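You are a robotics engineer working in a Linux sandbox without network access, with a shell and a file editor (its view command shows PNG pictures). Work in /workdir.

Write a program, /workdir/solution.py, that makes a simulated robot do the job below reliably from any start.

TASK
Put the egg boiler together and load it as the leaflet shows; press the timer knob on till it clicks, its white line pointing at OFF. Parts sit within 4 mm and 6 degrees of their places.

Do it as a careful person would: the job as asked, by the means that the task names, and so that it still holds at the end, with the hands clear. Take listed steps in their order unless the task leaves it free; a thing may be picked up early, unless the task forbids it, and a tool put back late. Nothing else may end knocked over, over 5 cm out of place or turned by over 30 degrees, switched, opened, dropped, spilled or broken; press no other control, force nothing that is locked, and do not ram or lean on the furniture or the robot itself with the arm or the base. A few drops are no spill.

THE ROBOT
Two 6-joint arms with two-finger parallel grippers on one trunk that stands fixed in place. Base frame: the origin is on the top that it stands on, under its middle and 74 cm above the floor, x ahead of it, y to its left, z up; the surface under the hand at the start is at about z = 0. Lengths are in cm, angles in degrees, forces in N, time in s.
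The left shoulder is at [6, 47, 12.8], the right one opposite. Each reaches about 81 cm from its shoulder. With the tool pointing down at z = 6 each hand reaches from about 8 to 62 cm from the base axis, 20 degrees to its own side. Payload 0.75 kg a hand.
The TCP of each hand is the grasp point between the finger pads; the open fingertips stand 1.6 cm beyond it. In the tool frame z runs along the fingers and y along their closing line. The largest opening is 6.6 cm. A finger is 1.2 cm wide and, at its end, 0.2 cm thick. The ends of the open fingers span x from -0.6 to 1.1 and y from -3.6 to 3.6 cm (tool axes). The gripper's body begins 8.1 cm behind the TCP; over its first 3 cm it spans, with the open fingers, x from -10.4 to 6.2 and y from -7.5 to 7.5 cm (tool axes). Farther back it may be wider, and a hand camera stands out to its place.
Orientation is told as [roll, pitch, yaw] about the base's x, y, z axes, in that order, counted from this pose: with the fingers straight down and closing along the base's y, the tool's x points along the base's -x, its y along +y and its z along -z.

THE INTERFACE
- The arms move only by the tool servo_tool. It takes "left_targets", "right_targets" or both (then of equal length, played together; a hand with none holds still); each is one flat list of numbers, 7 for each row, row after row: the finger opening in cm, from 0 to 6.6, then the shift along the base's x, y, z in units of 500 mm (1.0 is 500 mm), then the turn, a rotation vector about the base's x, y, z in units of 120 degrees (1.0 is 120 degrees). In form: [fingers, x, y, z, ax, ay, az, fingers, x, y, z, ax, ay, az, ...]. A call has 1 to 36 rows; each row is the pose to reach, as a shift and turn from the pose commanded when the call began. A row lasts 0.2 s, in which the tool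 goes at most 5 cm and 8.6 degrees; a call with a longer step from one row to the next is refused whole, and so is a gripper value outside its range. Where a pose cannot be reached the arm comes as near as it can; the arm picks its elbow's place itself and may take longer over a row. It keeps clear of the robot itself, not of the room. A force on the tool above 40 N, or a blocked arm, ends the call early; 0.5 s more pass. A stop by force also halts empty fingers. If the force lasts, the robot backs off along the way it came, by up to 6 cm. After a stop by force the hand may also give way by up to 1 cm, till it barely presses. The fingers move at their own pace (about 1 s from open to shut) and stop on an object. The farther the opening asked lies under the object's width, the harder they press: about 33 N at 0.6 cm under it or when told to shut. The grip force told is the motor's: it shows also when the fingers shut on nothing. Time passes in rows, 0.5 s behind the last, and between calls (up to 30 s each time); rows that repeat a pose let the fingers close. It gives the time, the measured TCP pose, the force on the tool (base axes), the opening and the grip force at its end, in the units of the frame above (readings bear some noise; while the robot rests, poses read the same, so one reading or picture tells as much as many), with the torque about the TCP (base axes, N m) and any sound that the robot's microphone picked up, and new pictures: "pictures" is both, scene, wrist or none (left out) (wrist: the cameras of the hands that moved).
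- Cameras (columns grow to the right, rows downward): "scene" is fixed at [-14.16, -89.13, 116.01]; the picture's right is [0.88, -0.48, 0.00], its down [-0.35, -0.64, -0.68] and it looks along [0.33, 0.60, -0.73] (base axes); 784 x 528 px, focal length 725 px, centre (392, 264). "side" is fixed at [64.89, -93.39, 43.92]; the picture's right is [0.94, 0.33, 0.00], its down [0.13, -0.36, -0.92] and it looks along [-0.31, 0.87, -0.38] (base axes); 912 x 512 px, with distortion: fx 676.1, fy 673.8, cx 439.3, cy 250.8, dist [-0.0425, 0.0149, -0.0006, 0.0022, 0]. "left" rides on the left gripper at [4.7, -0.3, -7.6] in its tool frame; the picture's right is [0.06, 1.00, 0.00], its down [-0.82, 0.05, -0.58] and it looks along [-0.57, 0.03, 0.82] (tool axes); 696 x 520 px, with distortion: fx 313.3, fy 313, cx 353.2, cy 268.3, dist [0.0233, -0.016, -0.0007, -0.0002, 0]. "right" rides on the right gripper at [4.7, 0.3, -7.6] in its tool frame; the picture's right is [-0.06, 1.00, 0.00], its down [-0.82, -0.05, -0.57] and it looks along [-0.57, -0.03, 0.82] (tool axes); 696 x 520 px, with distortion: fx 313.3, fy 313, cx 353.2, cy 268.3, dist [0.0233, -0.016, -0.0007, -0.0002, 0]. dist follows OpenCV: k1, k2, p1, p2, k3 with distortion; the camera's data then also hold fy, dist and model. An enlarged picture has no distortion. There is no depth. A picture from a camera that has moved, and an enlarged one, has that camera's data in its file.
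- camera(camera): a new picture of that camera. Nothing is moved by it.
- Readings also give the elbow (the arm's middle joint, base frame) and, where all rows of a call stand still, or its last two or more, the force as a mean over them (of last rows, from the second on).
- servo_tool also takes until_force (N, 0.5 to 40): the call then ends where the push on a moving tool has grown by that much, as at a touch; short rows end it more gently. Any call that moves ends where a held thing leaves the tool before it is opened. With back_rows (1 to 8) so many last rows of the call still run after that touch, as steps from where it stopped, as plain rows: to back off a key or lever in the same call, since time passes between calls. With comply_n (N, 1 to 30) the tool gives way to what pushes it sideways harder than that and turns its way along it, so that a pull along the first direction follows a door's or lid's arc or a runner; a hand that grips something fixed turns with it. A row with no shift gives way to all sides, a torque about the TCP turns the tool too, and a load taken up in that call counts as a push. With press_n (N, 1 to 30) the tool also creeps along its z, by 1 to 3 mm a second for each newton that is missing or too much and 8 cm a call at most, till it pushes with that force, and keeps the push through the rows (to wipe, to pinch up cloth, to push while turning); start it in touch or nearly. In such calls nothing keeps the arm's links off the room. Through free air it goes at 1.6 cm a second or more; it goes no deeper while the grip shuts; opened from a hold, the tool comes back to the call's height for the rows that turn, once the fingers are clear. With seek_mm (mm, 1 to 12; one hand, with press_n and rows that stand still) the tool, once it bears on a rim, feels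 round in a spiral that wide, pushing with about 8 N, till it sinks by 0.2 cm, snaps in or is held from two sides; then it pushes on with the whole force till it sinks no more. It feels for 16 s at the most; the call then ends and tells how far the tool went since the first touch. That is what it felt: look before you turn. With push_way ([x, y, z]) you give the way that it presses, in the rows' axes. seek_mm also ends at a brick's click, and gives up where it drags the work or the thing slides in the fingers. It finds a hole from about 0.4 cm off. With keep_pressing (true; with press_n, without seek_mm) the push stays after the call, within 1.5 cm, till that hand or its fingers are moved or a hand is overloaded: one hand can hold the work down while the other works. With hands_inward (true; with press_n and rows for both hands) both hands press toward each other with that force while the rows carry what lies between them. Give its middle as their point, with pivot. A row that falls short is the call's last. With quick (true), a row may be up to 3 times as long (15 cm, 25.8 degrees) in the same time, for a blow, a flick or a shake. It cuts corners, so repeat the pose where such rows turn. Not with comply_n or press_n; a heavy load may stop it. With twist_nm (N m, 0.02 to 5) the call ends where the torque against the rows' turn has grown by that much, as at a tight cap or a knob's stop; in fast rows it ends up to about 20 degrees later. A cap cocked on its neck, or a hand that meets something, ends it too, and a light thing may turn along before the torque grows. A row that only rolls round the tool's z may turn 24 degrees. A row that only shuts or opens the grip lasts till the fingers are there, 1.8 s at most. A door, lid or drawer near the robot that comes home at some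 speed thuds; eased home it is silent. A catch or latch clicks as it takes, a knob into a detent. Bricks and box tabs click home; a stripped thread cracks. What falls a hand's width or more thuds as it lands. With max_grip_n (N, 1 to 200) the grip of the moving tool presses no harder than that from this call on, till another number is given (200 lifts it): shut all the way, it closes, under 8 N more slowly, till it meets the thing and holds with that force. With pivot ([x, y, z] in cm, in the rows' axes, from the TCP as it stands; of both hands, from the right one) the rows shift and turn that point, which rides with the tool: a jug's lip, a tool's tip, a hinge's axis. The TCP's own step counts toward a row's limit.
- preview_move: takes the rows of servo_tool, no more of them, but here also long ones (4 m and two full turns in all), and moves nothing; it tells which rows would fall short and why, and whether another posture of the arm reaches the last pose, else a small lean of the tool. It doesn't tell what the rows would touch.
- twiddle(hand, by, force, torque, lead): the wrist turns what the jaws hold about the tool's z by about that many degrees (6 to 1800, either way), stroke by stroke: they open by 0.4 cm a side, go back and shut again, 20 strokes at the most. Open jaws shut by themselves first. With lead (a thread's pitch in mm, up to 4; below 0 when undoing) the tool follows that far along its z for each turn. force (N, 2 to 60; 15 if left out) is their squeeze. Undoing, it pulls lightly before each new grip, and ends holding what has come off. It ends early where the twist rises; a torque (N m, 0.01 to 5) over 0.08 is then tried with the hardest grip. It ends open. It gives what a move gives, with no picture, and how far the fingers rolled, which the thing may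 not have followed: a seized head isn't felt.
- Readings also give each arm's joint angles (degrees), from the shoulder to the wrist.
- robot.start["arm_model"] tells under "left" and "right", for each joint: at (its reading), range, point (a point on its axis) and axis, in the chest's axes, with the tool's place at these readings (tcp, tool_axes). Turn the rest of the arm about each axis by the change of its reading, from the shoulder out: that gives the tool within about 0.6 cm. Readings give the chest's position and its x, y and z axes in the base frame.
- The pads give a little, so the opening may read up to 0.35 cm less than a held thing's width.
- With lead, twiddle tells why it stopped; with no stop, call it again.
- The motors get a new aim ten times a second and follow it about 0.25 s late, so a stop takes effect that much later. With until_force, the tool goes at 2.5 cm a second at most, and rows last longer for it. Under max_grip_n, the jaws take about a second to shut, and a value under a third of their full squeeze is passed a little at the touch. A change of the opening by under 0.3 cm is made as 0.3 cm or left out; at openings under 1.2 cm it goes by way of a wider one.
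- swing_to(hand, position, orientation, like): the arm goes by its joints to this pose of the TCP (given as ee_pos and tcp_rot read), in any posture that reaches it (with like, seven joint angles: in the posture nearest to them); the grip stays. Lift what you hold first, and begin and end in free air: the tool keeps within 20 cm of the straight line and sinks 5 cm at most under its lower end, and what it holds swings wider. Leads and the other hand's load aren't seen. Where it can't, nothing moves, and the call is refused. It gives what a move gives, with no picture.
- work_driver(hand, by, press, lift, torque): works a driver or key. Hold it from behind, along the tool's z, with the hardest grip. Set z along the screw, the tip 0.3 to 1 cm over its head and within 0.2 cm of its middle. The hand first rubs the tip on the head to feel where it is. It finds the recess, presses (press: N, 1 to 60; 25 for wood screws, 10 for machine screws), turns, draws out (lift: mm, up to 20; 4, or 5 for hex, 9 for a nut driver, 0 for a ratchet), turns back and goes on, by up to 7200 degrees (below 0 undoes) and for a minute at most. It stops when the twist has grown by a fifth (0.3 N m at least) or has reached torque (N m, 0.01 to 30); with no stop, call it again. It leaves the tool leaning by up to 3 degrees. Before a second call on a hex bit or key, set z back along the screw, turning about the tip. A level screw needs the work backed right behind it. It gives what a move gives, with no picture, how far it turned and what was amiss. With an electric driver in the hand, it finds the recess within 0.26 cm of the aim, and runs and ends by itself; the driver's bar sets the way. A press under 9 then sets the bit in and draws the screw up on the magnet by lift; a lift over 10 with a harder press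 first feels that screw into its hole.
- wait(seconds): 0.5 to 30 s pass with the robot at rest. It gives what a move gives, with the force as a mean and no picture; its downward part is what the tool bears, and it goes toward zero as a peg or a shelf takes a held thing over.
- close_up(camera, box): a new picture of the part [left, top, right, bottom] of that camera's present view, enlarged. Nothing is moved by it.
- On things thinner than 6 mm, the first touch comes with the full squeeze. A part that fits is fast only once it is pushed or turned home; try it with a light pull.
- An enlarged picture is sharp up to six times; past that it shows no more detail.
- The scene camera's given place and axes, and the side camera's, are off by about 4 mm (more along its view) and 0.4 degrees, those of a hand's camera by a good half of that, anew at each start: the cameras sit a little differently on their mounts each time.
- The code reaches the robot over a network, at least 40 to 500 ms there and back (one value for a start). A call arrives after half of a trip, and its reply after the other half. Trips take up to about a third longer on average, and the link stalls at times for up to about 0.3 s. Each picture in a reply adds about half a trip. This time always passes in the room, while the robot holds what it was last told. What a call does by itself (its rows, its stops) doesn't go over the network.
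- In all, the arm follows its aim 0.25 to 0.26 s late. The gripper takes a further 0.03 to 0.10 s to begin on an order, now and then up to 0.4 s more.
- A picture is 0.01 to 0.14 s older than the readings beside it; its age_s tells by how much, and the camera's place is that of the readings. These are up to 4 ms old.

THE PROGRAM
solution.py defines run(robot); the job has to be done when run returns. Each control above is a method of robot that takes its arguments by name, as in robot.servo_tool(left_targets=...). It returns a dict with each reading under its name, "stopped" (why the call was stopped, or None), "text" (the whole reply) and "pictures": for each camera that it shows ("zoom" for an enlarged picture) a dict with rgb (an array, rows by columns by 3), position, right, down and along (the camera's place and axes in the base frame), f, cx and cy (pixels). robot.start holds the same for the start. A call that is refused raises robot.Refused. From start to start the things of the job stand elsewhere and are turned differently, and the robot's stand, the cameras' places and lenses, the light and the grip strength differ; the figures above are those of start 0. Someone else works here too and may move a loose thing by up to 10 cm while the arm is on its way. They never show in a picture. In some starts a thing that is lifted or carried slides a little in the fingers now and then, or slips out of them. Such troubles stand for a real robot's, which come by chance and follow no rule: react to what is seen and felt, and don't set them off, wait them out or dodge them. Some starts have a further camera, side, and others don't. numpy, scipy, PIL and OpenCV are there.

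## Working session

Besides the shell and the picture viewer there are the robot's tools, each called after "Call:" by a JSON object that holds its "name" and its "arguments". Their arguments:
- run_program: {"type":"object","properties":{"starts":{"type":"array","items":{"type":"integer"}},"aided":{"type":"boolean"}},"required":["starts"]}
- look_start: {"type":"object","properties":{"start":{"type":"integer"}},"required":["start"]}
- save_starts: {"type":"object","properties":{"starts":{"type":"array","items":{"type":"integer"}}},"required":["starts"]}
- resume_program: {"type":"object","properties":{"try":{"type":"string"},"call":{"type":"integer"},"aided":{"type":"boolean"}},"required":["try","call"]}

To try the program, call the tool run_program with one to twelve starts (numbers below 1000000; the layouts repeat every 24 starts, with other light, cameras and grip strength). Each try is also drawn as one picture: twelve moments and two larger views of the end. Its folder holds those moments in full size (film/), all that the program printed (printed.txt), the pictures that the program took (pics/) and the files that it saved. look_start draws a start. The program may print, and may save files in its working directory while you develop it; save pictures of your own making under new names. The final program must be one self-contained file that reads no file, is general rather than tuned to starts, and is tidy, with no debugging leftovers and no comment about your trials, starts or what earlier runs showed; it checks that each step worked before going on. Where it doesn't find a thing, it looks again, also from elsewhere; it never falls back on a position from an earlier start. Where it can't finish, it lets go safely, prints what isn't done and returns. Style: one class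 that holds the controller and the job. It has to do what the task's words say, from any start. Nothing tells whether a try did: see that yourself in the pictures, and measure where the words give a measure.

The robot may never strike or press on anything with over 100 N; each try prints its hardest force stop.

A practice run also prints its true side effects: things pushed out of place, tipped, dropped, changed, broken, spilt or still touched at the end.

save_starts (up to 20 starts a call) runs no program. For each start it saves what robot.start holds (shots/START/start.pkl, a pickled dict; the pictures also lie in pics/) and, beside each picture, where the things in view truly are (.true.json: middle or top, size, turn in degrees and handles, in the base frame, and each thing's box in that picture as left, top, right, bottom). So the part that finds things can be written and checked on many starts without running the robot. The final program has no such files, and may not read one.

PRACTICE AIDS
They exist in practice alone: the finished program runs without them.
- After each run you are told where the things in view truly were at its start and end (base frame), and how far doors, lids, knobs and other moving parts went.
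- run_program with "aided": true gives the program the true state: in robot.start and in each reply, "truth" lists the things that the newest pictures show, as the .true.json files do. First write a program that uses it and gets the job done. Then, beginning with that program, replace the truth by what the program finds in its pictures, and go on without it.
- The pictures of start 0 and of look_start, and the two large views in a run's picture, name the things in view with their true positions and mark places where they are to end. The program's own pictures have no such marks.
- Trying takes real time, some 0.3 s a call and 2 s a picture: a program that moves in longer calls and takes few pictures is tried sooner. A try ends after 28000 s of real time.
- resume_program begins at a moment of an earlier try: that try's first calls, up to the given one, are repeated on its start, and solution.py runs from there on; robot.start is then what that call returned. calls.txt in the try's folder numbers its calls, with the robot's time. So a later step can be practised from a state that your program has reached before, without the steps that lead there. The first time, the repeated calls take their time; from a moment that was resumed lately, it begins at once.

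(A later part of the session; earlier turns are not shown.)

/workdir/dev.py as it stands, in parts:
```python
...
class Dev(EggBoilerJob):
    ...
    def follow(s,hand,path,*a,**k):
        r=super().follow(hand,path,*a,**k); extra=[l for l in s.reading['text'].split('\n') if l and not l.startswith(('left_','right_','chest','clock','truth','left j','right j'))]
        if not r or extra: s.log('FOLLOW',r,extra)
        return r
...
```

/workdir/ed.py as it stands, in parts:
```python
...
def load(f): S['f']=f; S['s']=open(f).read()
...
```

```bash
cd /workdir && awk '/INSTALL ring/,0' runs/022_start6/printed.txt | grep -vE "track .* base|glide \((1|0.3)" | cut -c1-230 | head -150
```

```text
[274 z117] INSTALL ring call 274 clock 420.4
[274 z117] MOVE ring
[274 z117] ROUTE ring left z [ 0.07  0.   -1.  ] y [-0.34  0.94 -0.02]  [52.55 46.8   4.04]
[275 z117] travel left [50.01 53.99 12.51] q [  9.  27.  77.  -0.  71. -10.] miss [-0.2   0.07 -0.09] 5.8s cpu 0.0
[276 z118] track left 118 ring True [0.86] err [ 0.27 -0.23  0.13] tilt 4.0/4
[277 z118] glide (0.25,) [2.21 0.16] left [ 0.02 -0.16  0.05] [-0.18  0.42 -0.36] F [0.8, 1.0, 3.8]
[278 z119] track left 119 ring True [0.87] err [ 0.26 -0.24  0.14] tilt 4.0/4
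[281 z119] glide () [1.46 0.17 0.13 0.04] left [0.01 0.04 0.04] [-0.07  0.06  0.13] F [3.0, -0.1, -2.9]
[282 z119] fingers (0, 200) 1.34 33.3
[284 z120] track left 120 ring True [0.87] err [ 0.18 -0.22  0.03] tilt 4.6/4
[284 z120]   in hand: shift [-0.04  0.01  0.  ] turn [ 0.06  0.22 -0.91] | ring in base [-12.62 -41.52   3.5 ] turn [-3.79 -2.57]
[285 z120] travel left [42.97 11.84 20.06] q [-46.  38.  47.   6.  89. -37.] miss [0.21 0.15 0.3 ] 5.5s cpu 0.1
[286 z121] track left 121 ring True [0.61] err [-0.02 -0.29  0.04] tilt 0.2/1
[287 z122] track right122 ring True [0.28] err [-0.02 -0.32  0.03] tilt 0.4/0
[287 z122]   in hand: shift [-0.05  0.01 -0.02] turn [-0.01  0.21 -0.87] | ring in base [ 0.19  0.11 13.66] turn [0.09 0.38] TRUE [ 0.2   0.02 17.  ] tilt 0 yaw -3.0
[289 z123] track left 123 ring True [0.72] err [-0.09 -0.22  0.1 ] tilt 0.2/0
[290 z124] track right124 ring True [0.48] err [-0.09 -0.24  0.06] tilt 0.3/0
[290 z124]   in hand: shift [-0.07  0.01 -0.02] turn [ 0.05  0.05 -0.77] | ring in base [0.15 0.03 9.19] turn [0.16 0.26] TRUE [ 0.1   0.03 12.5 ] tilt 0 yaw -3.0
[291 z124] glide (0.1, 5, 0.6) [0.56 0.02] left [ 0.01 -0.02  0.03] [ 0.1  -0.13 -0.27] F [1.0, -2.3, 1.9]
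[292 z124] glide (0, 1, 0.6) [0.71] left [-0.   -0.03 -0.11] [ 0.02 -0.13 -0.2 ] F [0.4, 0.3, 1.9]
[293 z125] track left 125 ring True [0.72] err [-0.13 -0.26  0.12] tilt 0.1/0
[294 z126] track right126 ring True [0.46] err [-0.09 -0.27  0.07] tilt 0.1/0
[294 z126]   in hand: shift [-0.09  0.01 -0.02] turn [ 0.01 -0.07 -0.69] | ring in base [-0.04 -0.02  7.2 ] turn [0.   0.02] TRUE [-0.11 -0.06 10.5 ] tilt 0 yaw -2.0
[295 z126] glide (0.12, 4, 0.6) [0.13 0.08] left [-0.03 -0.   -0.1 ] [ 0.11  0.17 -0.01] F [6.0, -6.9, 9.3]
[296 z126] fingers (2.8,) 2.83 0.1
[298 z126] travel left [37.25 10.3  27.13] q [-49.  26.  52.  -0.  87.   1.] miss [ 0.18  0.03 -0.26] 2.8s cpu 0.0
[299 z127] track left 127 ring True [0.75] err [ 0.   -0.24 -0.06] tilt 0.0/0
[300 z128] track right128 ring True [0.5] err [ 0.01 -0.23 -0.03] tilt 0.1/0
[300 z128]   placed: ring in base [-0.03 -0.08  7.  ] turn [-0.14  0.16] misfit 0.20 TRUE [-0.01 -0.07 10.4 ] tilt 0 yaw -3.0
[300 z128] DONE ring in base [-0.03 -0.08  7.  ] turn [-0.14  0.16] misfit 0.20 TRUE [-0.01 -0.07 10.4 ] tilt 0 yaw -3.0
[300 z128] INSTALL cup rack call 300 clock 457.1
[300 z128] MOVE cup rack
[300 z128] ROUTE cup rack left z [ 0.16 -0.44 -0.88] y [0.94 0.33 0.  ]  [ 28.26 -14.53   3.28]
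[301 z128] travel right [ 26.   -43.01  27.79] q [ 12. -19.  96.   2. 100.   2.] miss [ 0.37 -0.26 -0.45] 4.0s cpu 0.0
[302 z128] travel left [ 27.35 -11.97  10.74] q [-70.  50.  48.   0.  54.   1.] miss [ 0.12 -0.04  0.09] 3.0s cpu 0.0
[303 z129] track left 129 cup rack True [0.85] err [-0.21 -0.16  0.18] tilt 0.3/0 yaw -0.8
[304 z129] glide (0.25,) [2.45 0.05] left [ 0.04  0.02 -0.02] [-0.23 -0.07  0.11] F [-6.5, 15.2, 0.3]
[305 z130] track left 130 cup rack True [0.83] err [-0.2  -0.15  0.19] tilt 0.2/0 yaw -0.7
[309 z130] glide () [1.77 0.31 0.15 0.18 0.05] left [-0.02 -0.    0.07] [ 0.39  0.12 -0.  ] F [7.4, -20.5, -2.7]
[310 z130] fingers (0, 200) 1.44 33.0
[312 z131] track left 131 cup rack True [0.91] err [-0.15 -0.11  0.17] tilt 0.2/0 yaw -0.2
[312 z131]   in hand: shift [0.09 0.03 0.01] turn [ 0.11  0.08 -0.04] | cup rack in base [14.59 17.97  3.71] turn [ -0.37   0.2  175.85]
[313 z131] travel left [41.86  4.37 20.99] q [-46.  33.  55. -10.  66.  23.] miss [-0.16 -0.19 -0.49] 4.4s cpu 0.2
[314 z131] travel right [ 30.35 -12.6   32.79] q [54. -0. 81.  2. 58.  1.] miss [-0.09 -0.1  -0.14] 3.1s cpu 0.0
[315 z132] track left 132 cup rack True [0.73] err [-0.05 -0.11  0.08] tilt 0.1/0 yaw -0.7
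[316 z133] track right133 ring True [0.59] err [ 0.04 -0.24 -0.03] tilt 0.0/0
[316 z133] track right133 cup rack True [0.52] err [-0.05 -0.27  0.03] tilt 0.3/0 yaw -0.7
[316 z133]   in hand: shift [0.07 0.01 0.04] turn [ 0.01  0.39 -0.03] | cup rack in base [-0.19 -0.11 16.96] turn [   0.16   -0.55 -179.68] TRUE [-0.21 -0.16 19.2 ] tilt 0 yaw 1.0
[318 z134] track left 134 cup rack True [0.82] err [-0.12 -0.3   0.09] tilt 0.8/1 yaw 0.0
[319 z135] track right135 ring True [0.62] err [ 0.04 -0.23 -0.03] tilt 0.0/0
[319 z135] track right135 cup rack True [0.58] err [-0.04 -0.37  0.09] tilt 0.7/1 yaw 0.0
[319 z135]   in hand: shift [0.07 0.01 0.04] turn [ 0.03  0.37 -0.03] | cup rack in base [-0.11  0.02 15.41] turn [  -0.59    0.7  -179.94] TRUE [-0.11 -0.16 17.6 ] tilt 1 yaw 0.0
[320 z135] glide (0.1, 5, 0.6) [0.67 0.09] left [ 0.01 -0.06 -0.13] [0.17 0.18 0.22] F [1.2, -0.5, 3.0]
[321 z135] glide (0, 1, 0.6) [0.8] left [ 0.04  0.06 -0.01] [ 0.15 -0.03  0.2 ] F [1.4, -1.1, 3.8]
[322 z136] track left 136 ring True [0.41] err [ 0.2  -0.14 -0.04] tilt 0.0/0
[322 z136] track left 136 cup rack True [0.88] err [-0.33 -0.42  0.2 ] tilt 0.4/0 yaw -0.7
[323 z137] track right137 ring True [0.54] err [ 0.06 -0.2  -0.04] tilt 0.0/0
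[323 z137] track right137 cup rack True [0.71] err [-0.3  -0.55  0.31] tilt 0.9/0 yaw -0.5
[323 z137]   in hand: shift [0.08 0.08 0.02] turn [ 0.2   0.5  -0.54] | cup rack in base [ 0.22  0.29 13.34] turn [   1.32    0.58 -179.54] TRUE [-0.11 -0.06 15.3 ] tilt 0 yaw 1.0
[327 z137] glide (0.12, 4, 0.6) [0.52 0.39 0.34 0.29] left [ 0.13  0.18 -0.27] [0.4  0.3  0.52] F [0.2, -3.9, 13.4]
[328 z137] fingers (4,) 4.06 0.1
[331 z137] travel left [36.32 11.59 32.42] q [-49.  21.  49.   0.  90.   1.] miss [ 0.26 -0.21 -0.35] 2.1s cpu 0.0
[332 z138] track left 138 ring True [0.67] err [-0.03 -0.19 -0.04] tilt 0.0/0
[332 z138] track left 138 cup rack True [0.75] err [-0.06 -0.21  0.01] tilt 3.4/0 yaw -0.9
[333 z139] track right139 ring True [0.5] err [-0.01 -0.2  -0.04] tilt 0.0/0
[333 z139] track right139 cup rack True [0.49] err [-0.05 -0.18  0.1 ] tilt 3.0/0 yaw -0.8
[333 z139]   placed: cup rack in base [-0.17 -0.1  13.14] turn [  -3.11    3.19 -179.85] misfit 0.48 TRUE [-0.11 -0.16 15.3 ] tilt 0 yaw 1.0
[333 z139] DONE cup rack in base [-0.17 -0.1  13.14] turn [  -3.11    3.19 -179.85] misfit 0.48 TRUE [-0.11 -0.16 15.3 ] tilt 0 yaw 1.0
[333 z139] INSTALL cup call 333 clock 501.4
[333 z139] MOVE cup 1
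[333 z139] ROUTE cup 1 left z [ 0.31 -0.18 -0.93] y [ 0.5   0.87 -0.01]  [50.07 20.39  2.59]
[334 z139] travel left [48.13 21.56  9.71] q [-31.  28.  86.   1.  46.  -1.] miss [0.14 0.06 0.13] 5.5s cpu 0.0
[335 z140] track left 140 cup 1 True [0.89] err [ 0.11 -0.23 -0.08] tilt 0.4/0
[336 z140] glide (0.25,) [2.39 0.14] left [ 0.05 -0.05  0.19] [ 0.04 -0.25 -0.3 ] F [-7.9, 6.1, 1.0]
[337 z141] track left 141 cup 1 True [0.91] err [ 0.1  -0.25 -0.08] tilt 0.7/0
[338 z141] glide () [1.61 0.07] left [ 0.02 -0.02  0.1 ] [-0.22 -0.01  0.13] F [-7.4, 6.9, 1.6]
[339 z141] fingers (0, 12) 5.45 10.0
[341 z142] track left 142 cup 1 True [0.87] err [ 0.13 -0.26 -0.11] tilt 0.7/0
[341 z142]   in hand: shift [ 0.07  0.02 -0.14] turn [ 0.01  0.01 -0.53] | cup 1 in base [ -9.16 -15.25   3.62] turn [ 0.51 -0.32]
[342 z142] travel left [42.18  0.5  19.14] q [-51.  46.  37.  -2.  77.   6.] miss [0.16 0.13 0.19] 5.0s cpu 0.4
[343 z143] track left 143 cup rack True [0.87] err [-0.05 -0.16  0.1 ] tilt 3.0/0 yaw -0.9
[343 z143] track left 143 cup 1 True [0.84] err [-0.05 -0.27 -0.03] tilt 0.0/1
[344 z144] track right144 cup rack True [0.57] err [-0.1  -0.14  0.09] tilt 2.9/0 yaw -1.5
[344 z144] track right144 cup 1 True [0.84] err [-0.19 -0.24 -0.03] tilt 0.2/1
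[344 z144]   in hand: shift [ 0.07  0.   -0.15] turn [-0.44 -0.08 -0.99] | cup 1 in base [ 0.07  4.17 15.69] turn [0.01 0.21] TRUE [-0.09  4.14 17.1 ] tilt 1 yaw -30.0
[346 z145] track left 145 cup rack True [0.88] err [-0.12 -0.12  0.09] tilt 2.9/0 yaw -1.6
[346 z145] track left 145 cup 1 True [0.8] err [-0.13 -0.29  0.04] tilt 0.5/1
[347 z146] track right146 cup 1 True [0.89] err [-0.14 -0.29  0.04] tilt 0.3/1
[347 z146]   in hand: shift [ 0.07  0.01 -0.13] turn [-0.4  -0.15 -1.11] | cup 1 in base [-0.07  4.13 14.47] turn [-0.41 -0.09] TRUE [-0.19  4.05 15.8 ] tilt 1 yaw -32.0
[348 z146] glide (0.1, 5, 0.6) [0.45 0.06] left [-0.06  0.    0.05] [-0.18 -0.16 -0.1 ] F [13.4, -14.2, 3.6]
[349 z146] glide (0, 1, 0.6) [0.75] left [-0.04  0.05  0.01] [0.07 0.2  0.31] F [12.4, -14.4, 2.5]
[350 z147] track left 147 cup 1 True [0.83] err [-0.1  -0.28  0.03] tilt 0.2/1
[351 z148] track right148 cup 1 True [0.92] err [-0.12 -0.24 -0.06] tilt 0.1/1
[351 z148]   in hand: shift [ 0.07  0.01 -0.14] turn [-0.45  0.09 -1.44] | cup 1 in base [-0.1   3.97 12.46] turn [-0.01  0.17] TRUE [-0.2   3.95 13.9 ] tilt 1 yaw -32.0
[351 z148] glide (0.12, 4, 0.6) [0.06] left [-0.02  0.02 -0.1 ] [-0.11  0.   -0.03] F [12.4, -14.4, 2.5]
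[352 z148] fingers (6.6,) 6.6 0.1
[354 z148] travel left [36.81  7.78 31.8 ] q [-51.  30.  37.   0.  93.   1.] miss [-0.08 -0.15 -0.41] 2.2s cpu 0.0
[355 z149] track left 149 cup rack True [0.88] err [-0.14 -0.12  0.08] tilt 2.8/0 yaw -1.5
[355 z149] track left 149 cup 1 True [0.9] err [-0.01 -0.28 -0.02] tilt 0.8/0
[356 z150] track right150 cup rack True [0.69] err [-0.12 -0.12  0.08] tilt 2.7/0 yaw -1.5
[356 z150] track right150 cup 1 True [0.91] err [-0.02 -0.26 -0.03] tilt 0.7/0
[356 z150]   placed: cup 1 in base [-0.11  3.89 12.19] turn [0.57 0.3 ] misfit 0.41 TRUE [-0.1   3.84 13.6 ] tilt 0 yaw -32.0
[356 z150] MOVE cup 2
[356 z150] ROUTE cup 2 left z [ 0.07 -0.04 -1.  ] y [0.5  0.87 0.  ]  [41.95 26.48  2.56]
[357 z150] travel left [41.77 26.57  9.89] q [-30.  22.  89.   1.  64.   0.] miss [-0.03  0.03 -0.75] 7.2s cpu 0.0
[358 z151] track left 151 cup 2 True [0.91] err [ 0.08 -0.14 -0.12] tilt 0.2/0
[360 z151] glide (0.25,) [2.59 0.26 0.15] left [-0.06  0.07 -0.19] [0.26 0.44 0.2 ] F [-5.1, 4.3, 0.7]
[361 z152] track left 152 cup 2 True [0.92] err [ 0.08 -0.16 -0.1 ] tilt 0.4/0
[362 z152] glide () [1.58 0.07] left [0.02 0.05 0.07] [0.12 0.11 0.18] F [1.3, -0.3, 3.6]
[363 z152] fingers (0, 12) 5.42 9.5
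[365 z153] track left 153 cup 2 True [0.9] err [ 0.07 -0.23 -0.01] tilt 0.6/0
[365 z153]   in hand: shift [-0.04  0.01 -0.12] turn [-0.04 -0.11 -0.07] | cup 2 in base [ -1.23 -21.71   3.75] turn [ 0.34 -0.37]
[366 z153] travel left [41.86  8.6  18.65] q [-47.  45.  38.   0.  94.   0.] miss [0.21 0.19 0.13] 3.9s cpu 0.1
[367 z154] track left 154 cup rack True [0.94] err [-0.09 -0.14  0.08] tilt 2.6/0 yaw -1.5
[367 z154] track left 154 cup 2 True [0.78] err [ 0.09 -0.24  0.08] tilt 0.3/1
[368 z155] track right155 cup rack True [0.48] err [-0.07 -0.11  0.09] tilt 2.5/0 yaw -1.5
[368 z155] track right155 cup 2 True [0.71] err [ 0.08 -0.2   0.03] tilt 0.3/1
[368 z155]   in hand: shift [-0.03 -0.   -0.12] turn [-0.51 -0.55 -0.66] | cup 2 in base [-0.03 -4.07 15.47] turn [ 0.19 -0.02] TRUE [ 0.08 -4.08 16.8 ] tilt 1 yaw -176.0
[370 z156] track left 156 cup rack True [0.94] err [-0.09 -0.12  0.09] tilt 2.4/0 yaw -1.4
[370 z156] track left 156 cup 2 True [0.78] err [ 0.03 -0.24  0.02] tilt 0.3/1
[371 z157] track right157 cup rack True [0.58] err [-0.08 -0.13  0.08] tilt 2.3/0 yaw -1.4
[371 z157] track right157 cup 2 True [0.84] err [-0.02 -0.23  0.02] tilt 0.4/1
[371 z157]   in hand: shift [-0.02 -0.01 -0.12] turn [-0.48 -0.69  0.62] | cup 2 in base [-0.14 -4.13 14.85] turn [ 0.2 -0.2] TRUE [-0.12 -4.17 16.2 ] tilt 1 yaw -176.0
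[374 z157] glide (0.1, 5, 0.6) [0.82 0.56 0.55 0.1 ] left [-0.03 -0.09 -0.03] [-0.08 -0.19 -0.11] F [0.4, -0.3, -4.8]
[375 z157] glide (0, 1, 0.6) [0.81] left [-0.02 -0.03 -0.09] [-0.18  0.17 -0.15] F [13.5, -12.7, 2.4]
[376 z158] track left 158 cup 2 True [0.88] err [ 0.1  -0.17 -0.01] tilt 0.8/1
[377 z159] track right159 cup 2 True [0.77] err [ 0.1  -0.18 -0.08] tilt 0.5/1
[377 z159]   in hand: shift [-0.05  0.   -0.1 ] turn [-0.31 -0.43  0.65] | cup 2 in base [-0.23 -4.29 12.25] turn [-0.6  0.3] TRUE [-0.13 -4.27 13.7 ] tilt 1 yaw -175.0
[378 z159] glide (0.12, 4, 0.6) [0.13 0.11] left [-0.05 -0.04 -0.13] [ 0.03  0.42 -0.07] F [11.5, -12.2, 2.3]
[379 z159] fingers (6.6,) 6.6 0.0
[381 z159] travel left [36.35 11.68 31.58] q [-49.  21.  51.   1.  88.   1.] miss [ 0.04  0.01 -0.3 ] 2.2s cpu 0.0
[382 z160] track left 160 cup 1 True [0.91] err [-0.05 -0.25 -0.03] tilt 1.1/0
[382 z160] track left 160 cup 2 True [0.92] err [ 0.06 -0.25 -0.19] tilt 1.0/0
[383 z161] track right161 cup 1 True [0.9] err [-0.02 -0.26 -0.03] tilt 0.6/0
[383 z161] track right161 cup 2 True [0.74] err [ 0.04 -0.23 -0.12] tilt 1.4/0
[383 z161]   placed: cup 1 in base [-0.11  3.9  12.19] turn [0.48 0.06] misfit 0.38 TRUE [-0.1   3.84 13.6 ] tilt 0 yaw -32.0
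[383 z161]   placed: cup 2 in base [-0.18 -4.31 12.12] turn [-0.17 -1.3 ] misfit 0.30 TRUE [-0.13 -4.37 13.6 ] tilt 0 yaw -175.0
[383 z161] DONE cup 1 in base [-0.11  3.9  12.19] turn [0.48 0.06] misfit 0.38 TRUE [-0.1   3.84 13.6 ] tilt 0 yaw -32.0
[383 z161] DONE cup 2 in base [-0.18 -4.31 12.12] turn [-0.17 -1.3 ] misfit 0.30 TRUE [-0.13 -4.37 13.6 ] tilt 0 yaw -175.0
[383 z161] INSTALL lid call 383 clock 570.5
[383 z161] MOVE lid
[383 z161] ROUTE lid right z [ 0.59 -0.21 -0.78] y [0.34 0.94 0.01]  [ 51.96 -36.05   4.91]
[384 z161] travel left [28.54 20.73 32.91] q [-49. -15.  94.   0.  61.   1.] miss [ 0.18 -0.15 -0.36] 3.5s cpu 0.0
[385 z161] travel right [ 48.54 -34.92  13.74] q [ 27.  15. 101. -40.  42.  76.] miss [-0.2   0.08 -0.  ] 3.5s cpu 0.0
[386 z162] track right162 lid True [0.83] err [-0.28 -0.44  0.13] tilt 3.3/4
[388 z162] glide (0.25,) [2.48 0.29 0.18] left [-0.08  0.15  0.1 ] [-0.11 -0.01  0.15] F [-6.2, -4.0, 0.3]
[389 z163] track right163 lid True [0.79] err [-0.3  -0.42  0.12] tilt 3.1/4
[390 z163] glide () [1.8  0.04] left [-0.02  0.    0.06] [-0.    0.15  0.25] F [-8.2, -2.7, 1.6]
[391 z163] fingers (0, 200) 2.83 33.5
[393 z164] track right164 lid True [0.82] err [-0.3  -0.44  0.22] tilt 3.9/4
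```

```bash
cd /workdir && sed -i "s/'truth','left j','right j'))\]/'truth','left j','right j','stops so far'))]/" dev.py && awk '/INSTALL lid/,0' runs/022_start6/printed.txt | grep -vE "stops so far: 1, the hardest at 40 N'\]$" | cut -c1-230 | tail -n +11 | head -70
```

```text
[392 z163] glide (1,) [1.8  0.14] left [0.09 0.08 0.1 ] [-0.06 -0.11  0.4 ] F [0.8, 1.2, -6.8]
[393 z164] track right164 lid True [0.82] err [-0.3  -0.44  0.22] tilt 3.9/4
[393 z164]   in hand: shift [-0.04 -0.01 -0.08] turn [0.01 0.83 0.03] | lid in base [-7.62 40.95  3.6 ] turn [-3.24  2.4 ]
[394 z164] travel right [41.77  4.56 27.23] q [56. 40. 40. -1. 57.  5.] miss [0.03 0.04 0.45] 5.7s cpu 0.2
[395 z165] track left 165 base True [0.81] err [ 0.01 -0.22 -0.04] tilt 0.1/0 yaw 0.0
[395 z165] track left 165 ring True [0.58] err [ 0.   -0.21 -0.04] tilt 0.0/0
[395 z165] track left 165 lid True [0.49] err [-0.02 -0.22  0.09] tilt 0.9/0
[396 z166] track right166 ring True [0.28] err [-0.   -0.25 -0.05] tilt 0.0/0
[396 z166] track right166 lid True [0.52] err [-0.08 -0.11  0.24] tilt 0.9/0
[396 z166]   in hand: shift [-0.07  0.02 -0.03] turn [0.78 1.77 1.03] | lid in base [-0.07 -0.23 18.68] turn [-0.14 -0.85] TRUE [-0.11 -0.16 22.6 ] tilt 0 yaw -147.0
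[397 z166] glide (0.3, 1, 0.6) [2.04] left [-0.02  0.14  0.68] [ 0.8  -0.49  0.02] F [9.6, 15.0, 2.1]
[398 z167] track left 167 base True [0.82] err [ 0.01 -0.25 -0.04] tilt 0.1/0 yaw -0.0
[398 z167] track left 167 ring True [0.63] err [ 0.02 -0.25 -0.05] tilt 0.1/0
[398 z167] track left 167 lid True [0.47] err [-0.12 -0.11  0.21] tilt 0.8/0
[399 z168] track right168 lid True [0.67] err [-0.12 -0.12  0.21] tilt 0.7/0
[399 z168]   in hand: shift [-0.07 -0.01 -0.03] turn [0.1  1.42 0.23] | lid in base [ 0.02  0.16 14.65] turn [-0.34 -0.61] TRUE [-0.09  0.24 18.6 ] tilt 0 yaw -146.0
[403 z168] glide (0.1, 5, 0.6) [0.31 0.31 0.3  0.11 0.03] left [-0.    0.01 -0.02] [0.07 0.09 0.04] F [-1.1, -2.2, 0.2]
[404 z168] glide (0, 1, 0.6) [0.74] left [-0.02 -0.06 -0.14] [-0.17  0.08  0.15] F [2.5, 4.4, 8.0]
[405 z169] track left 169 base True [0.83] err [ 0.01 -0.25 -0.04] tilt 0.1/0 yaw -0.0
[405 z169] track left 169 ring True [0.71] err [ 0.05 -0.25 -0.05] tilt 0.1/0
[405 z169] track left 169 lid True [0.48] err [-0.05 -0.17  0.24] tilt 0.2/0
[406 z170] track right170 lid True [0.74] err [-0.05 -0.18  0.23] tilt 0.2/0
[406 z170]   in hand: shift [-0.06 -0.01 -0.03] turn [-0.27  1.44 -0.25] | lid in base [-0.1  -0.23 13.27] turn [0.07 0.06] TRUE [-0.11 -0.16 17.2 ] tilt 0 yaw -147.0
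[407 z170] FOLLOW False ['stops so far: 1, the hardest at 40 N', 'stopped in row 2 (right hand): the force on the tool passed its limit at 40 N (the readings are from after the stop); the commanded pose is now the measured one']
Trying again: the right arm was stopped: stopped in row 2 (right hand): the force on the tool passed its limit at 40 N (the readings are from after the stop); the commanded pose is now the measured one.
[408 z170] glide (1, 1) [1.2] left [0.06 0.05 0.1 ] [ 0.01 -0.03 -0.  ] F [-6.8, -9.8, -5.9]
[409 z170] travel right [ 51.99 -36.12  12.01] q [ 24.  20.  98. -44.  38.  78.] miss [ 0.13 -0.17 -0.07] 5.6s cpu 0.3
[410 z170] glide (0.2, 2, 0.6) [1.74 0.02] left [0.04 0.02 0.02] [-0.25  0.25  0.64] F [1.6, 1.6, 2.8]
[411 z170] fingers (6.6,) 6.6 0.1
[412 z170] glide (1, 2) [3.18 0.19] left [-0.    0.12 -0.25] [0.06 0.35 0.13] F [7.4, 2.7, -3.1]
[412 z170] LOCATE lid
[413 z170] travel right [ 47.23 -37.54  28.85] q [ 13.  26.  47.   2. 106.   1.] miss [ 0.06 -0.05 -0.05] 3.3s cpu 0.0
[414 z171] find right171 lid True [0.81, 0.09, 0.12, 0.11] err [-0.29 -0.34  0.29] tilt 3.3/4
[415 z172] find right172 lid True [0.84] err [-0.29 -0.33  0.26] tilt 3.5/4
[416 z172] travel right [38.02 -1.64 19.91] q [55. 43. 40.  2. 82.  2.] miss [-0.02 -0.08  0.1 ] 4.4s cpu 0.0
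[417 z173] track left 173 base True [0.2, 0.82] err [ 0.15 -0.32 -0.04] tilt 0.1/0 yaw -0.5
[417 z173] track left 173 ring True [0.54] err [ 0.04 -0.25 -0.05] tilt 0.1/0
[418 z174] track right174 base True [0.77] err [ 0.14 -0.32 -0.04] tilt 0.1/0 yaw -0.5
[418 z174] track right174 ring True [0.67] err [ 0.03 -0.26 -0.06] tilt 0.1/0
[418 z174] MOVE lid
[418 z174] ROUTE lid right z [ 0.48  0.46 -0.75] y [-0.64  0.76  0.06]  [ 51.93 -36.05   4.92]
[419 z174] travel right [ 49.19 -39.05  13.55] q [ -3.  13. 104.  49.  40. -71.] miss [-0.07  0.04 -0.34] 4.9s cpu 0.0
[420 z175] track right175 lid True [0.81] err [-0.28 -0.3   0.26] tilt 3.8/4
[421 z175] glide (0.25,) [2.9  0.13] left [0.05 0.02 0.21] [-0.    0.38  0.07] F [-8.8, -0.8, 1.6]
[422 z176] track right176 lid True [0.77] err [-0.29 -0.29  0.25] tilt 3.8/4
[425 z176] glide () [2.   0.17 0.3  0.1 ] left [-0.   -0.09 -0.07] [-0.17  0.23  0.12] F [11.1, 1.7, -3.2]
[426 z176] fingers (0, 200) 2.9 32.5
[427 z176] glide (1,) [1.8 0.3] left [ 0.21 -0.02  0.19] [-0.1  -0.48 -0.06] F [-0.7, 0.9, -8.3]
[428 z177] track right177 lid True [0.7] err [-0.26 -0.31  0.21] tilt 3.9/4
[428 z177]   in hand: shift [-0.03  0.01  0.02] turn [0.69 0.32 0.03] | lid in base [-7.82 40.7   3.61] turn [-3.04  2.59]
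[429 z177] travel right [41.75  4.45 27.3 ] q [56. 41. 38. -0. 58.  5.] miss [ 0.05 -0.05  0.49] 5.9s cpu 0.3
[430 z178] track left 178 base True [0.82] err [ 0.14 -0.31 -0.04] tilt 0.2/0 yaw -0.5
[430 z178] track left 178 ring True [0.57] err [-0.   -0.23 -0.05] tilt 0.1/0
[430 z178] track left 178 lid True [0.49] err [-0.08 -0.15  0.23] tilt 0.9/1
[431 z179] track right179 ring False [0.22, 0.26] err [-0.01 -0.24 -0.06] tilt 0.1/0
[431 z179] track right179 lid True [0.6] err [-0.08 -0.16  0.22] tilt 0.9/1
[431 z179]   in hand: shift [-0.07  0.01  0.1 ] turn [0.56 0.56 0.11] | lid in base [ 0.   -0.1  18.57] turn [-0.73 -0.57] TRUE [-0.2   0.04 22.5 ] tilt 1 yaw 142.0
[432 z179] glide (0.3, 1, 0.6) [1.98] left [-0.14  0.    0.66] [ 0.6  -0.37  0.48] F [12.4, 14.9, 2.6]
[433 z180] track left 180 base True [0.85] err [ 0.13 -0.32 -0.05] tilt 0.2/0 yaw -0.5
[433 z180] track left 180 ring True [0.57] err [ 0.   -0.26 -0.06] tilt 0.1/0
[433 z180] track left 180 lid True [0.46] err [-0.02 -0.13  0.22] tilt 0.6/1
[434 z181] track right181 lid True [0.69] err [-0.02 -0.14  0.21] tilt 0.5/1
[434 z181]   in hand: shift [-0.06  0.01  0.07] turn [0.85 0.42 0.41] | lid in base [-0.08  0.07 14.65] turn [-0.3  -0.46] TRUE [-0.19  0.24 18.6 ] tilt 1 yaw 141.0
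[438 z181] glide (0.1, 5, 0.6) [0.23 0.22 0.16 0.16 0.08] left [-0.02  0.05 -0.12] [-0.12  0.05 -0.12] F [-6.6, -10.8, -5.9]
[439 z181] glide (0, 1, 0.6) [0.79] left [-0.02  0.01 -0.28] [-0.2   0.12 -0.07] F [2.1, 1.7, 2.4]
[440 z182] track left 182 base True [0.84] err [ 0.12 -0.32 -0.05] tilt 0.2/0 yaw -0.6
[440 z182] track left 182 ring True [0.7] err [ 0.05 -0.31 -0.06] tilt 0.1/0
[440 z182] track left 182 lid True [0.48] err [-0.09 -0.15  0.27] tilt 0.5/0
[441 z183] track right183 lid True [0.7] err [-0.09 -0.16  0.26] tilt 0.4/0
[441 z183]   in hand: shift [-0.05  0.    0.06] turn [0.61 0.35 0.14] | lid in base [-0.05 -0.07 13.4 ] turn [0.23 0.27] TRUE [-0.2   0.14 17.3 ] tilt 0 yaw 142.0
```

```bash
cd /workdir && ls runs/022_start6 runs/022_start6/film | head -40; cat ov.py | head -40
```

```text
runs/022_start6:
calls.txt
ck_115.pkl
ck_147.pkl
ck_274.pkl
ck_300.pkl
ck_333.pkl
ck_383.pkl
ck_48.pkl
ck_86.pkl
film
film.png
pics
printed.txt
rec.pkl
solution.py

runs/022_start6/film:
00_0s.png
01_28s.png
02_61s.png
03_102s.png
04_130s.png
05_166s.png
06_204s.png
07_253s.png
08_317s.png
09_441s.png
10_547s.png
11_671s.png
# ov.py cols run:start:nz[:name] ... overlays after the (last or named) fit; failed finds are replayed to show their best guess
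from rep import *
ims=[];L=[];RS={}
for a in sys.argv[2:]:
    p=a.split(':'); d='runs/%03d_start%s'%(int(p[0]),p[1]); R=RS.setdefault(d,None) or Run(d); RS[d]=R
    raw=p[2].endswith('r'); pre=p[2].endswith('p'); nz=int(p[2].rstrip('pr')); fs=R.sel(nz,p[3] if len(p)>3 else None)
    if raw or not fs: ims.append(cv2.resize(R.rgb(nz),None,fx=2,fy=2,interpolation=cv2.INTER_CUBIC)); L.append(a); continue
    f=fs[0 if pre else -1]; j=R.set(f,post=not pre); v=R.view(f)
    if f['op']=='find' and not f['res'] and not pre:
        j=R.set(f); j.enough=lambda n:-1; j.shown=lambda *a:1; EggBoilerJob.find(j,v,f['name'],*f['args']); del j.enough,j.shown
    ims.append(draw(j,v,R.rgb(nz),[p[3]] if len(p)>3 else None)); L.append('%s %s %s %s'%(a,f['view']['frame'][:5],f['res'],f['sups'][:4]))
save(ims,int(sys.argv[1]),labels=L,width=1800)
```

```bash
cd /workdir && OMP_NUM_THREADS=1 python3 ov.py 3 22:6:160r 22:6:169r 22:6:173r 22:6:174r 22:6:178r 22:6:182r && python3 -c "
import pickle
r=pickle.load(open('runs/022_start6/rec.pkl','rb'))
for i in range(402,412):
    k,kw,d=r['calls'][i]
    if k=='servo_tool': print(i+1,d['right_ee_pos'],d['right_force'],[round(x*500,1) for x in kw['right_targets'][-6:-3]],len(kw['right_targets'])//7)
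"
```

```text
403 [41.77, 4.68, 22.49] [-1.1, -2.2, 0.2] [4.8, -4.7, -5.7] 2
404 [41.8, 4.76, 21.42] [2.5, 4.4, 8.0] [-0.2, 0.3, -12.3] 6
407 [41.86, 4.66, 21.49] [-4.2, -7.5, -3.5] [-0.8, -3.8, 11.8] 2
408 [41.79, 4.66, 23.41] [-6.8, -9.8, -5.9] [-0.4, 0.2, 23.2] 5
409 [51.86, -35.68, 11.77] [0.7, 1.0, 2.9] [102.8, -406.9, -131.5] 24
410 [51.92, -35.9, 8.87] [1.6, 1.6, 2.8] [1.5, -1.9, -28.6] 8
411 [51.91, -35.92, 8.85] [-0.1, 2.2, 2.7] [0.0, 0.0, 0.0] 3
412 [49.47, -35.13, 12.13] [7.4, 2.7, -3.1] [-27.1, 12.6, 39.8] 7
```

View /workdir/view/a.png

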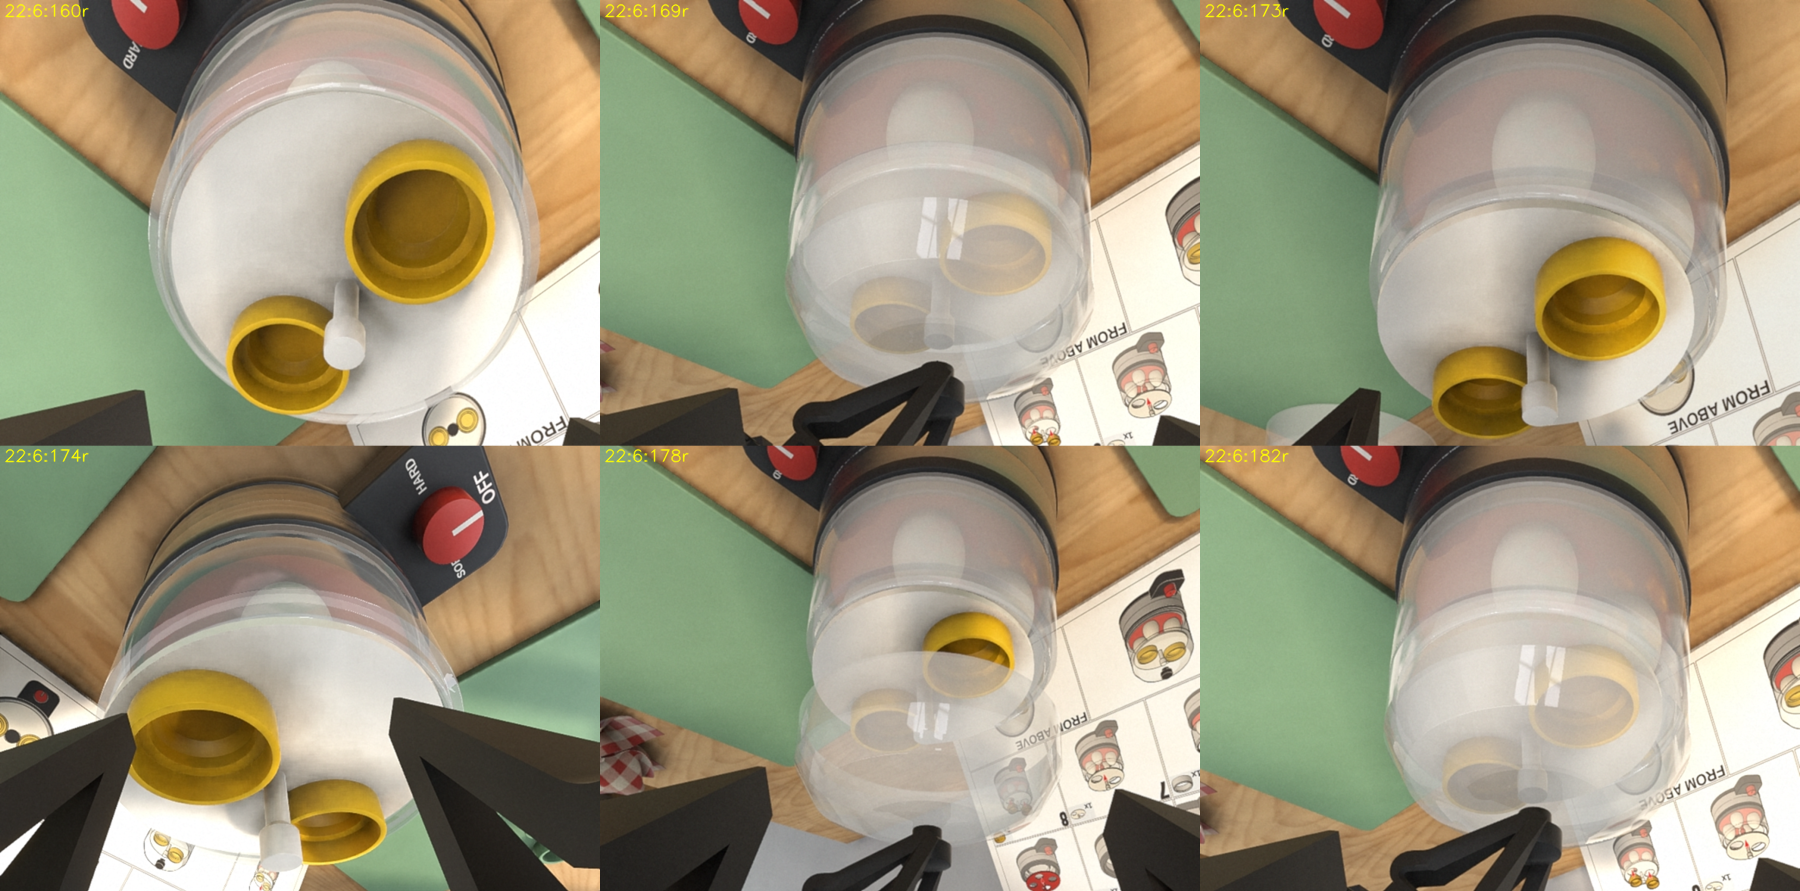

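```bash
cd /workdir && python3 -c "
import pickle,numpy as np
np.set_printoptions(suppress=True,precision=1,linewidth=170)
for s in (6,17,10):
    r=pickle.load(open('runs/022_start%d/rec.pkl'%s,'rb')); C=r['calls']
    for i,(k,kw,d) in enumerate(C):
        if d.get('stopped') and 'force' in d['stopped']:
            print('== start',s,'call',i+1)
            for j in range(i-4,i+2):
                k,kw,d=C[j]
                if k!='servo_tool': continue
                h='left' if 'left_targets' in kw else 'right'
                R=np.array(kw[h+'_targets']).reshape(-1,7)
                print(j+1,h,d[h+'_ee_pos'],d[h+'_force'],d[h+'_joint angles'],{a:b for a,b in kw.items() if 'targets' not in a}); 
                if j>=i-1 and j<=i: print(np.c_[R[:,1:4]*500,R[:,4:]*120][:4])
"; grep -B12 -A8 "passed its limit" runs/022_start17/printed.txt | grep -v "FOLLOW True" | cut -c1-200 | head -24;  grep -B12 -A12 "FOLLOW False.*passed its limit" runs/022_start10/printed.txt | grep -v "FOLLOW True" | cut -c1-200
```

```text
== start 6 call 407
403 right [41.77, 4.68, 22.49] [-1.1, -2.2, 0.2] [55.6, 27.2, 0.0, 62.6, -1.1, 46.3, 5.4] {}
404 right [41.8, 4.76, 21.42] [2.5, 4.4, 8.0] [55.5, 27.3, 0.0, 64.6, -1.0, 44.0, 5.6] {}
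407 right [41.86, 4.66, 21.49] [-4.2, -7.5, -3.5] [55.4, 27.2, 0.0, 64.6, -0.9, 44.2, 5.3] {}
[[-0.8 -3.8 11.8  1.  -0.5 -0.8]
 [-0.8 -3.8 11.8  1.  -0.5 -0.8]]
408 right [41.79, 4.66, 23.41] [-6.8, -9.8, -5.9] [55.5, 27.2, 0.0, 60.9, -0.9, 48.0, 5.3] {}
== start 17 call 216
212 left [35.02, -3.72, 12.63] [-0.3, -0.8, 12.7] [72.3, 25.9, 0.0, 95.0, -84.8, 37.8, -78.6] {}
215 left [35.21, -3.89, 12.68] [-6.3, 14.3, 28.4] [72.3, 26.4, 0.0, 95.3, -88.3, 38.4, -75.2] {}
[[  0.1  -0.1  -1.7   0.1  -0.1  -0.1]
 [  0.1   0.   -5.5   0.3   0.    0. ]
 [ -0.6  -0.1 -10.4   0.4   0.2   0.1]
 [ -0.6   0.1 -15.3   0.6   0.4   0.2]]
216 left [35.24, -3.9, 12.69] [1.2, -3.3, 1.4] [72.3, 26.5, 0.0, 95.0, -87.7, 38.5, -75.9] {}
[[ -0.2   0.1  -1.9   0.1   0.2   0.1]
 [ -0.6   0.6  -6.1   0.6   0.5   0. ]
 [ -1.    1.1 -11.1   1.    0.9   0.1]
 [ -1.5   1.5 -16.2   1.3   1.4   0.2]]
217 left [35.25, -3.8, 14.29] [0.8, -0.7, -7.1] [72.3, 25.0, 0.0, 94.0, -84.0, 38.8, -80.5] {}
== start 10 call 80
76 right [30.79, -1.51, 5.56] [-7.0, -11.9, 22.7] [69.7, 24.3, 0.0, 96.3, -35.0, 40.5, 63.7] {'press_n': 20, 'push_way': [0, 0, -1]}
77 right [30.78, -1.58, 5.58] [-2.2, -5.5, 4.2] [69.5, 24.3, 0.0, 95.8, -33.6, 41.2, 62.1] {'press_n': 1, 'push_way': [0, 0, -1]}
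78 right [30.93, -1.37, 5.26] [-10.0, -15.9, 32.3] [69.8, 24.7, 0.0, 96.6, -36.7, 39.6, 65.5] {'press_n': 30, 'push_way': [0, 0, -1]}
79 right [30.93, -1.51, 5.29] [-0.3, -1.7, 4.5] [69.3, 24.7, 0.0, 96.0, -34.1, 40.4, 62.6] {'press_n': 1, 'push_way': [0, 0, -1]}
[[0. 0. 0. 0. 0. 0.]
 [0. 0. 0. 0. 0. 0.]
 [0. 0. 0. 0. 0. 0.]
 [0. 0. 0. 0. 0. 0.]]
80 right [30.97, -1.41, 5.3] [0.8, 1.0, 1.9] [69.7, 24.7, 0.0, 96.6, -36.9, 39.7, 65.7] {'press_n': 30, 'push_way': [0, 0, -1]}
[[ 0.  0.  0. -0. -0.  0.]
 [ 0.  0.  0. -0. -0.  0.]
 [ 0.  0.  0. -0. -0.  0.]
 [ 0.  0.  0. -0. -0.  0.]]
81 right [30.97, -1.41, 5.3] [-0.9, 1.4, 4.8] [69.8, 24.7, 0.0, 96.7, -37.3, 39.6, 66.3] {'press_n': 1, 'push_way': [0, 0, -1]}
[211 z89] track right89 base True [0.66] err [-0.29 -0.06 -0.04] tilt 0.1/0 yaw -0.7
[211 z89] track right89 egg rack True [0.77] err [-0.34 -0.07  0.04] tilt 0.3/0 yaw -0.7
[211 z89] track right89 egg 3 True [0.79] err [-0.38 -0.13  0.1 ] tilt 1.3/2
[211 z89]   in hand: shift [-0.03  0.01  0.05] turn [ 0.01 -0.02 -0.25] | egg 3 in base [ 3.14 -3.23 13.34] turn [ 1.1  -0.47] TRUE [ 3.19 -3.14 13.2 ] tilt 2 yaw -94.0
[212 z89] glide (0.3, 1, 0.6) [1.3] left [-0.13  0.21 -1.66] [0.99 1.25 0.43] F [-0.3, -0.8, 12.7]
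[213 z90] track left 90 base True [0.86] err [-0.29 -0.05 -0.04] tilt 0.1/0 yaw -0.7
[213 z90] track left 90 egg rack True [0.84] err [-0.33 -0.11  0.04] tilt 0.3/0 yaw -0.7
[213 z90] track left 90 egg 3 True [0.87] err [-0.37 -0.17  0.08] tilt 1.4/1
[214 z91] track right91 base True [0.64] err [-0.29 -0.05 -0.04] tilt 0.1/0 yaw -0.7
[214 z91] track right91 egg rack True [0.69] err [-0.32 -0.11  0.04] tilt 0.3/0 yaw -0.8
[214 z91] track right91 egg 3 True [0.91] err [-0.34 -0.18  0.1 ] tilt 1.3/1
[214 z91]   in hand: shift [-0.01  0.01  0.03] turn [-0.09 -0.18 -0.17] | egg 3 in base [ 3.2  -3.37 12.84] turn [-1.12  0.71] TRUE [ 3.2  -3.24 12.7 ] tilt 1 yaw -95.0
[216 z91] FOLLOW False ['stops so far: 1, the hardest at 40 N', 'stopped in row 5 (left hand): the force on the tool passed its limit at 40 N (the readings are from after the stop); the commanded pose
Trying again: the left arm was stopped: stopped in row 5 (left hand): the force on the tool passed its limit at 40 N (the readings are from after the stop); the commanded pose is now the measured one.
[217 z91] glide (1, 1) [1.2] left [-0.   -0.1   0.39] [-0.31 -0.15 -0.16] F [0.8, -0.7, -7.1]
[218 z91] travel left [36.34  2.46 12.82] q [-51.  35.  68. -13.  56.  41.] miss [-0.11 -0.12 -0.08] 6.0s cpu 0.1
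[219 z91] glide (0.2, 2, 0.6) [1.74 0.1 ] left [-0.1   0.01  0.07] [-0.32 -0.07 -0.07] F [1.0, -1.7, 3.0]
[220 z91] fingers (6.5,) 6.5 0.0
[67 z38] track left 38 base True [0.75] err [ 0.1   0.22 -0.01] tilt 0.1/0 yaw 0.5
[67 z38] track left 38 knob True [0.88] err [0.03 0.14 0.02] tilt 0.8/1 yaw 0.9
[68 z39] track right39 base True [0.63] err [ 0.1   0.22 -0.01] tilt 0.1/0 yaw 0.5
[68 z39] track right39 knob True [0.86] err [0.02 0.16 0.12] tilt 0.7/1 yaw 1.9
[68 z39]   in hand: shift [ 0.14  0.01 -0.13] turn [-0.5   0.23 -1.03] | knob in base [11.09 -0.17  5.21] turn [-0.39 -0.53  1.38] TRUE [11.   -0.15  6.  ] tilt 1 yaw 0.0
[70 z39] glide (0.1, 5, 0.6) [0.67 0.11 0.1 ] left [-0.08  0.05  0.04] [-0.15  0.07  0.26] F [1.8, 0.4, -5.0]
[71 z39] glide (0, 1, 0.6) [0.65] left [-0.07 -0.03 -0.75] [-0.37  0.51  0.31] F [-2.0, -1.3, 12.5]
[74 z40] track left 40 base True [0.8] err [ 0.09  0.22 -0.01] tilt 0.1/0 yaw 0.5
[74 z40] track left 40 knob True [0.89] err [-0.    0.23  0.11] tilt 1.1/1 yaw 1.8
[75 z41] track right41 base True [0.79] err [ 0.12  0.23 -0.01] tilt 0.1/0 yaw 0.6
[75 z41] track right41 knob True [0.71] err [-0.01  0.29  0.13] tilt 1.0/1 yaw 0.7
[75 z41]   in hand: shift [ 0.09 -0.03 -0.17] turn [-0.84  1.06 -0.08] | knob in base [10.95 -0.11  3.23] turn [-0.1  -0.86 -0.89] TRUE [10.8   0.04  4.  ] tilt 1 yaw -1.0
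[80 z41] FOLLOW False ['stops so far: 1, the hardest at 48 N', 'stopped in row 7 (right hand): the force on the tool passed its limit at 48 N (the readings are from after the stop); the commanded pose
[82 z42] track left 42 base True [0.79] err [ 0.12  0.24 -0.01] tilt 0.1/0 yaw 0.6
[82 z42] track left 42 knob True [0.71] err [ 0.14  0.19 -0.04] tilt 0.8/0 yaw -0.5
[83 z43] track right43 base True [0.69] err [ 0.14  0.25 -0.01] tilt 0.1/0 yaw 0.7
[83 z43] track right43 knob True [0.79] err [0.09 0.35 0.04] tilt 0.6/0 yaw -1.3
[83 z43]   in hand: shift [ 0.03 -0.01 -0.44] turn [ 0.4   2.93 -0.2 ] | knob in base [10.85 -0.16  3.14] turn [ 0.54 -0.2  -2.06] TRUE [10.8   0.04  4.  ] tilt 0 yaw 0.0
[87 z43] glide (0.07, 4, 0.6) [0.17 0.16 0.17 0.17] left [-0.03 -0.12 -0.15] [-0.29  0.12 -0.19] F [-4.7, -5.9, 7.7]
```

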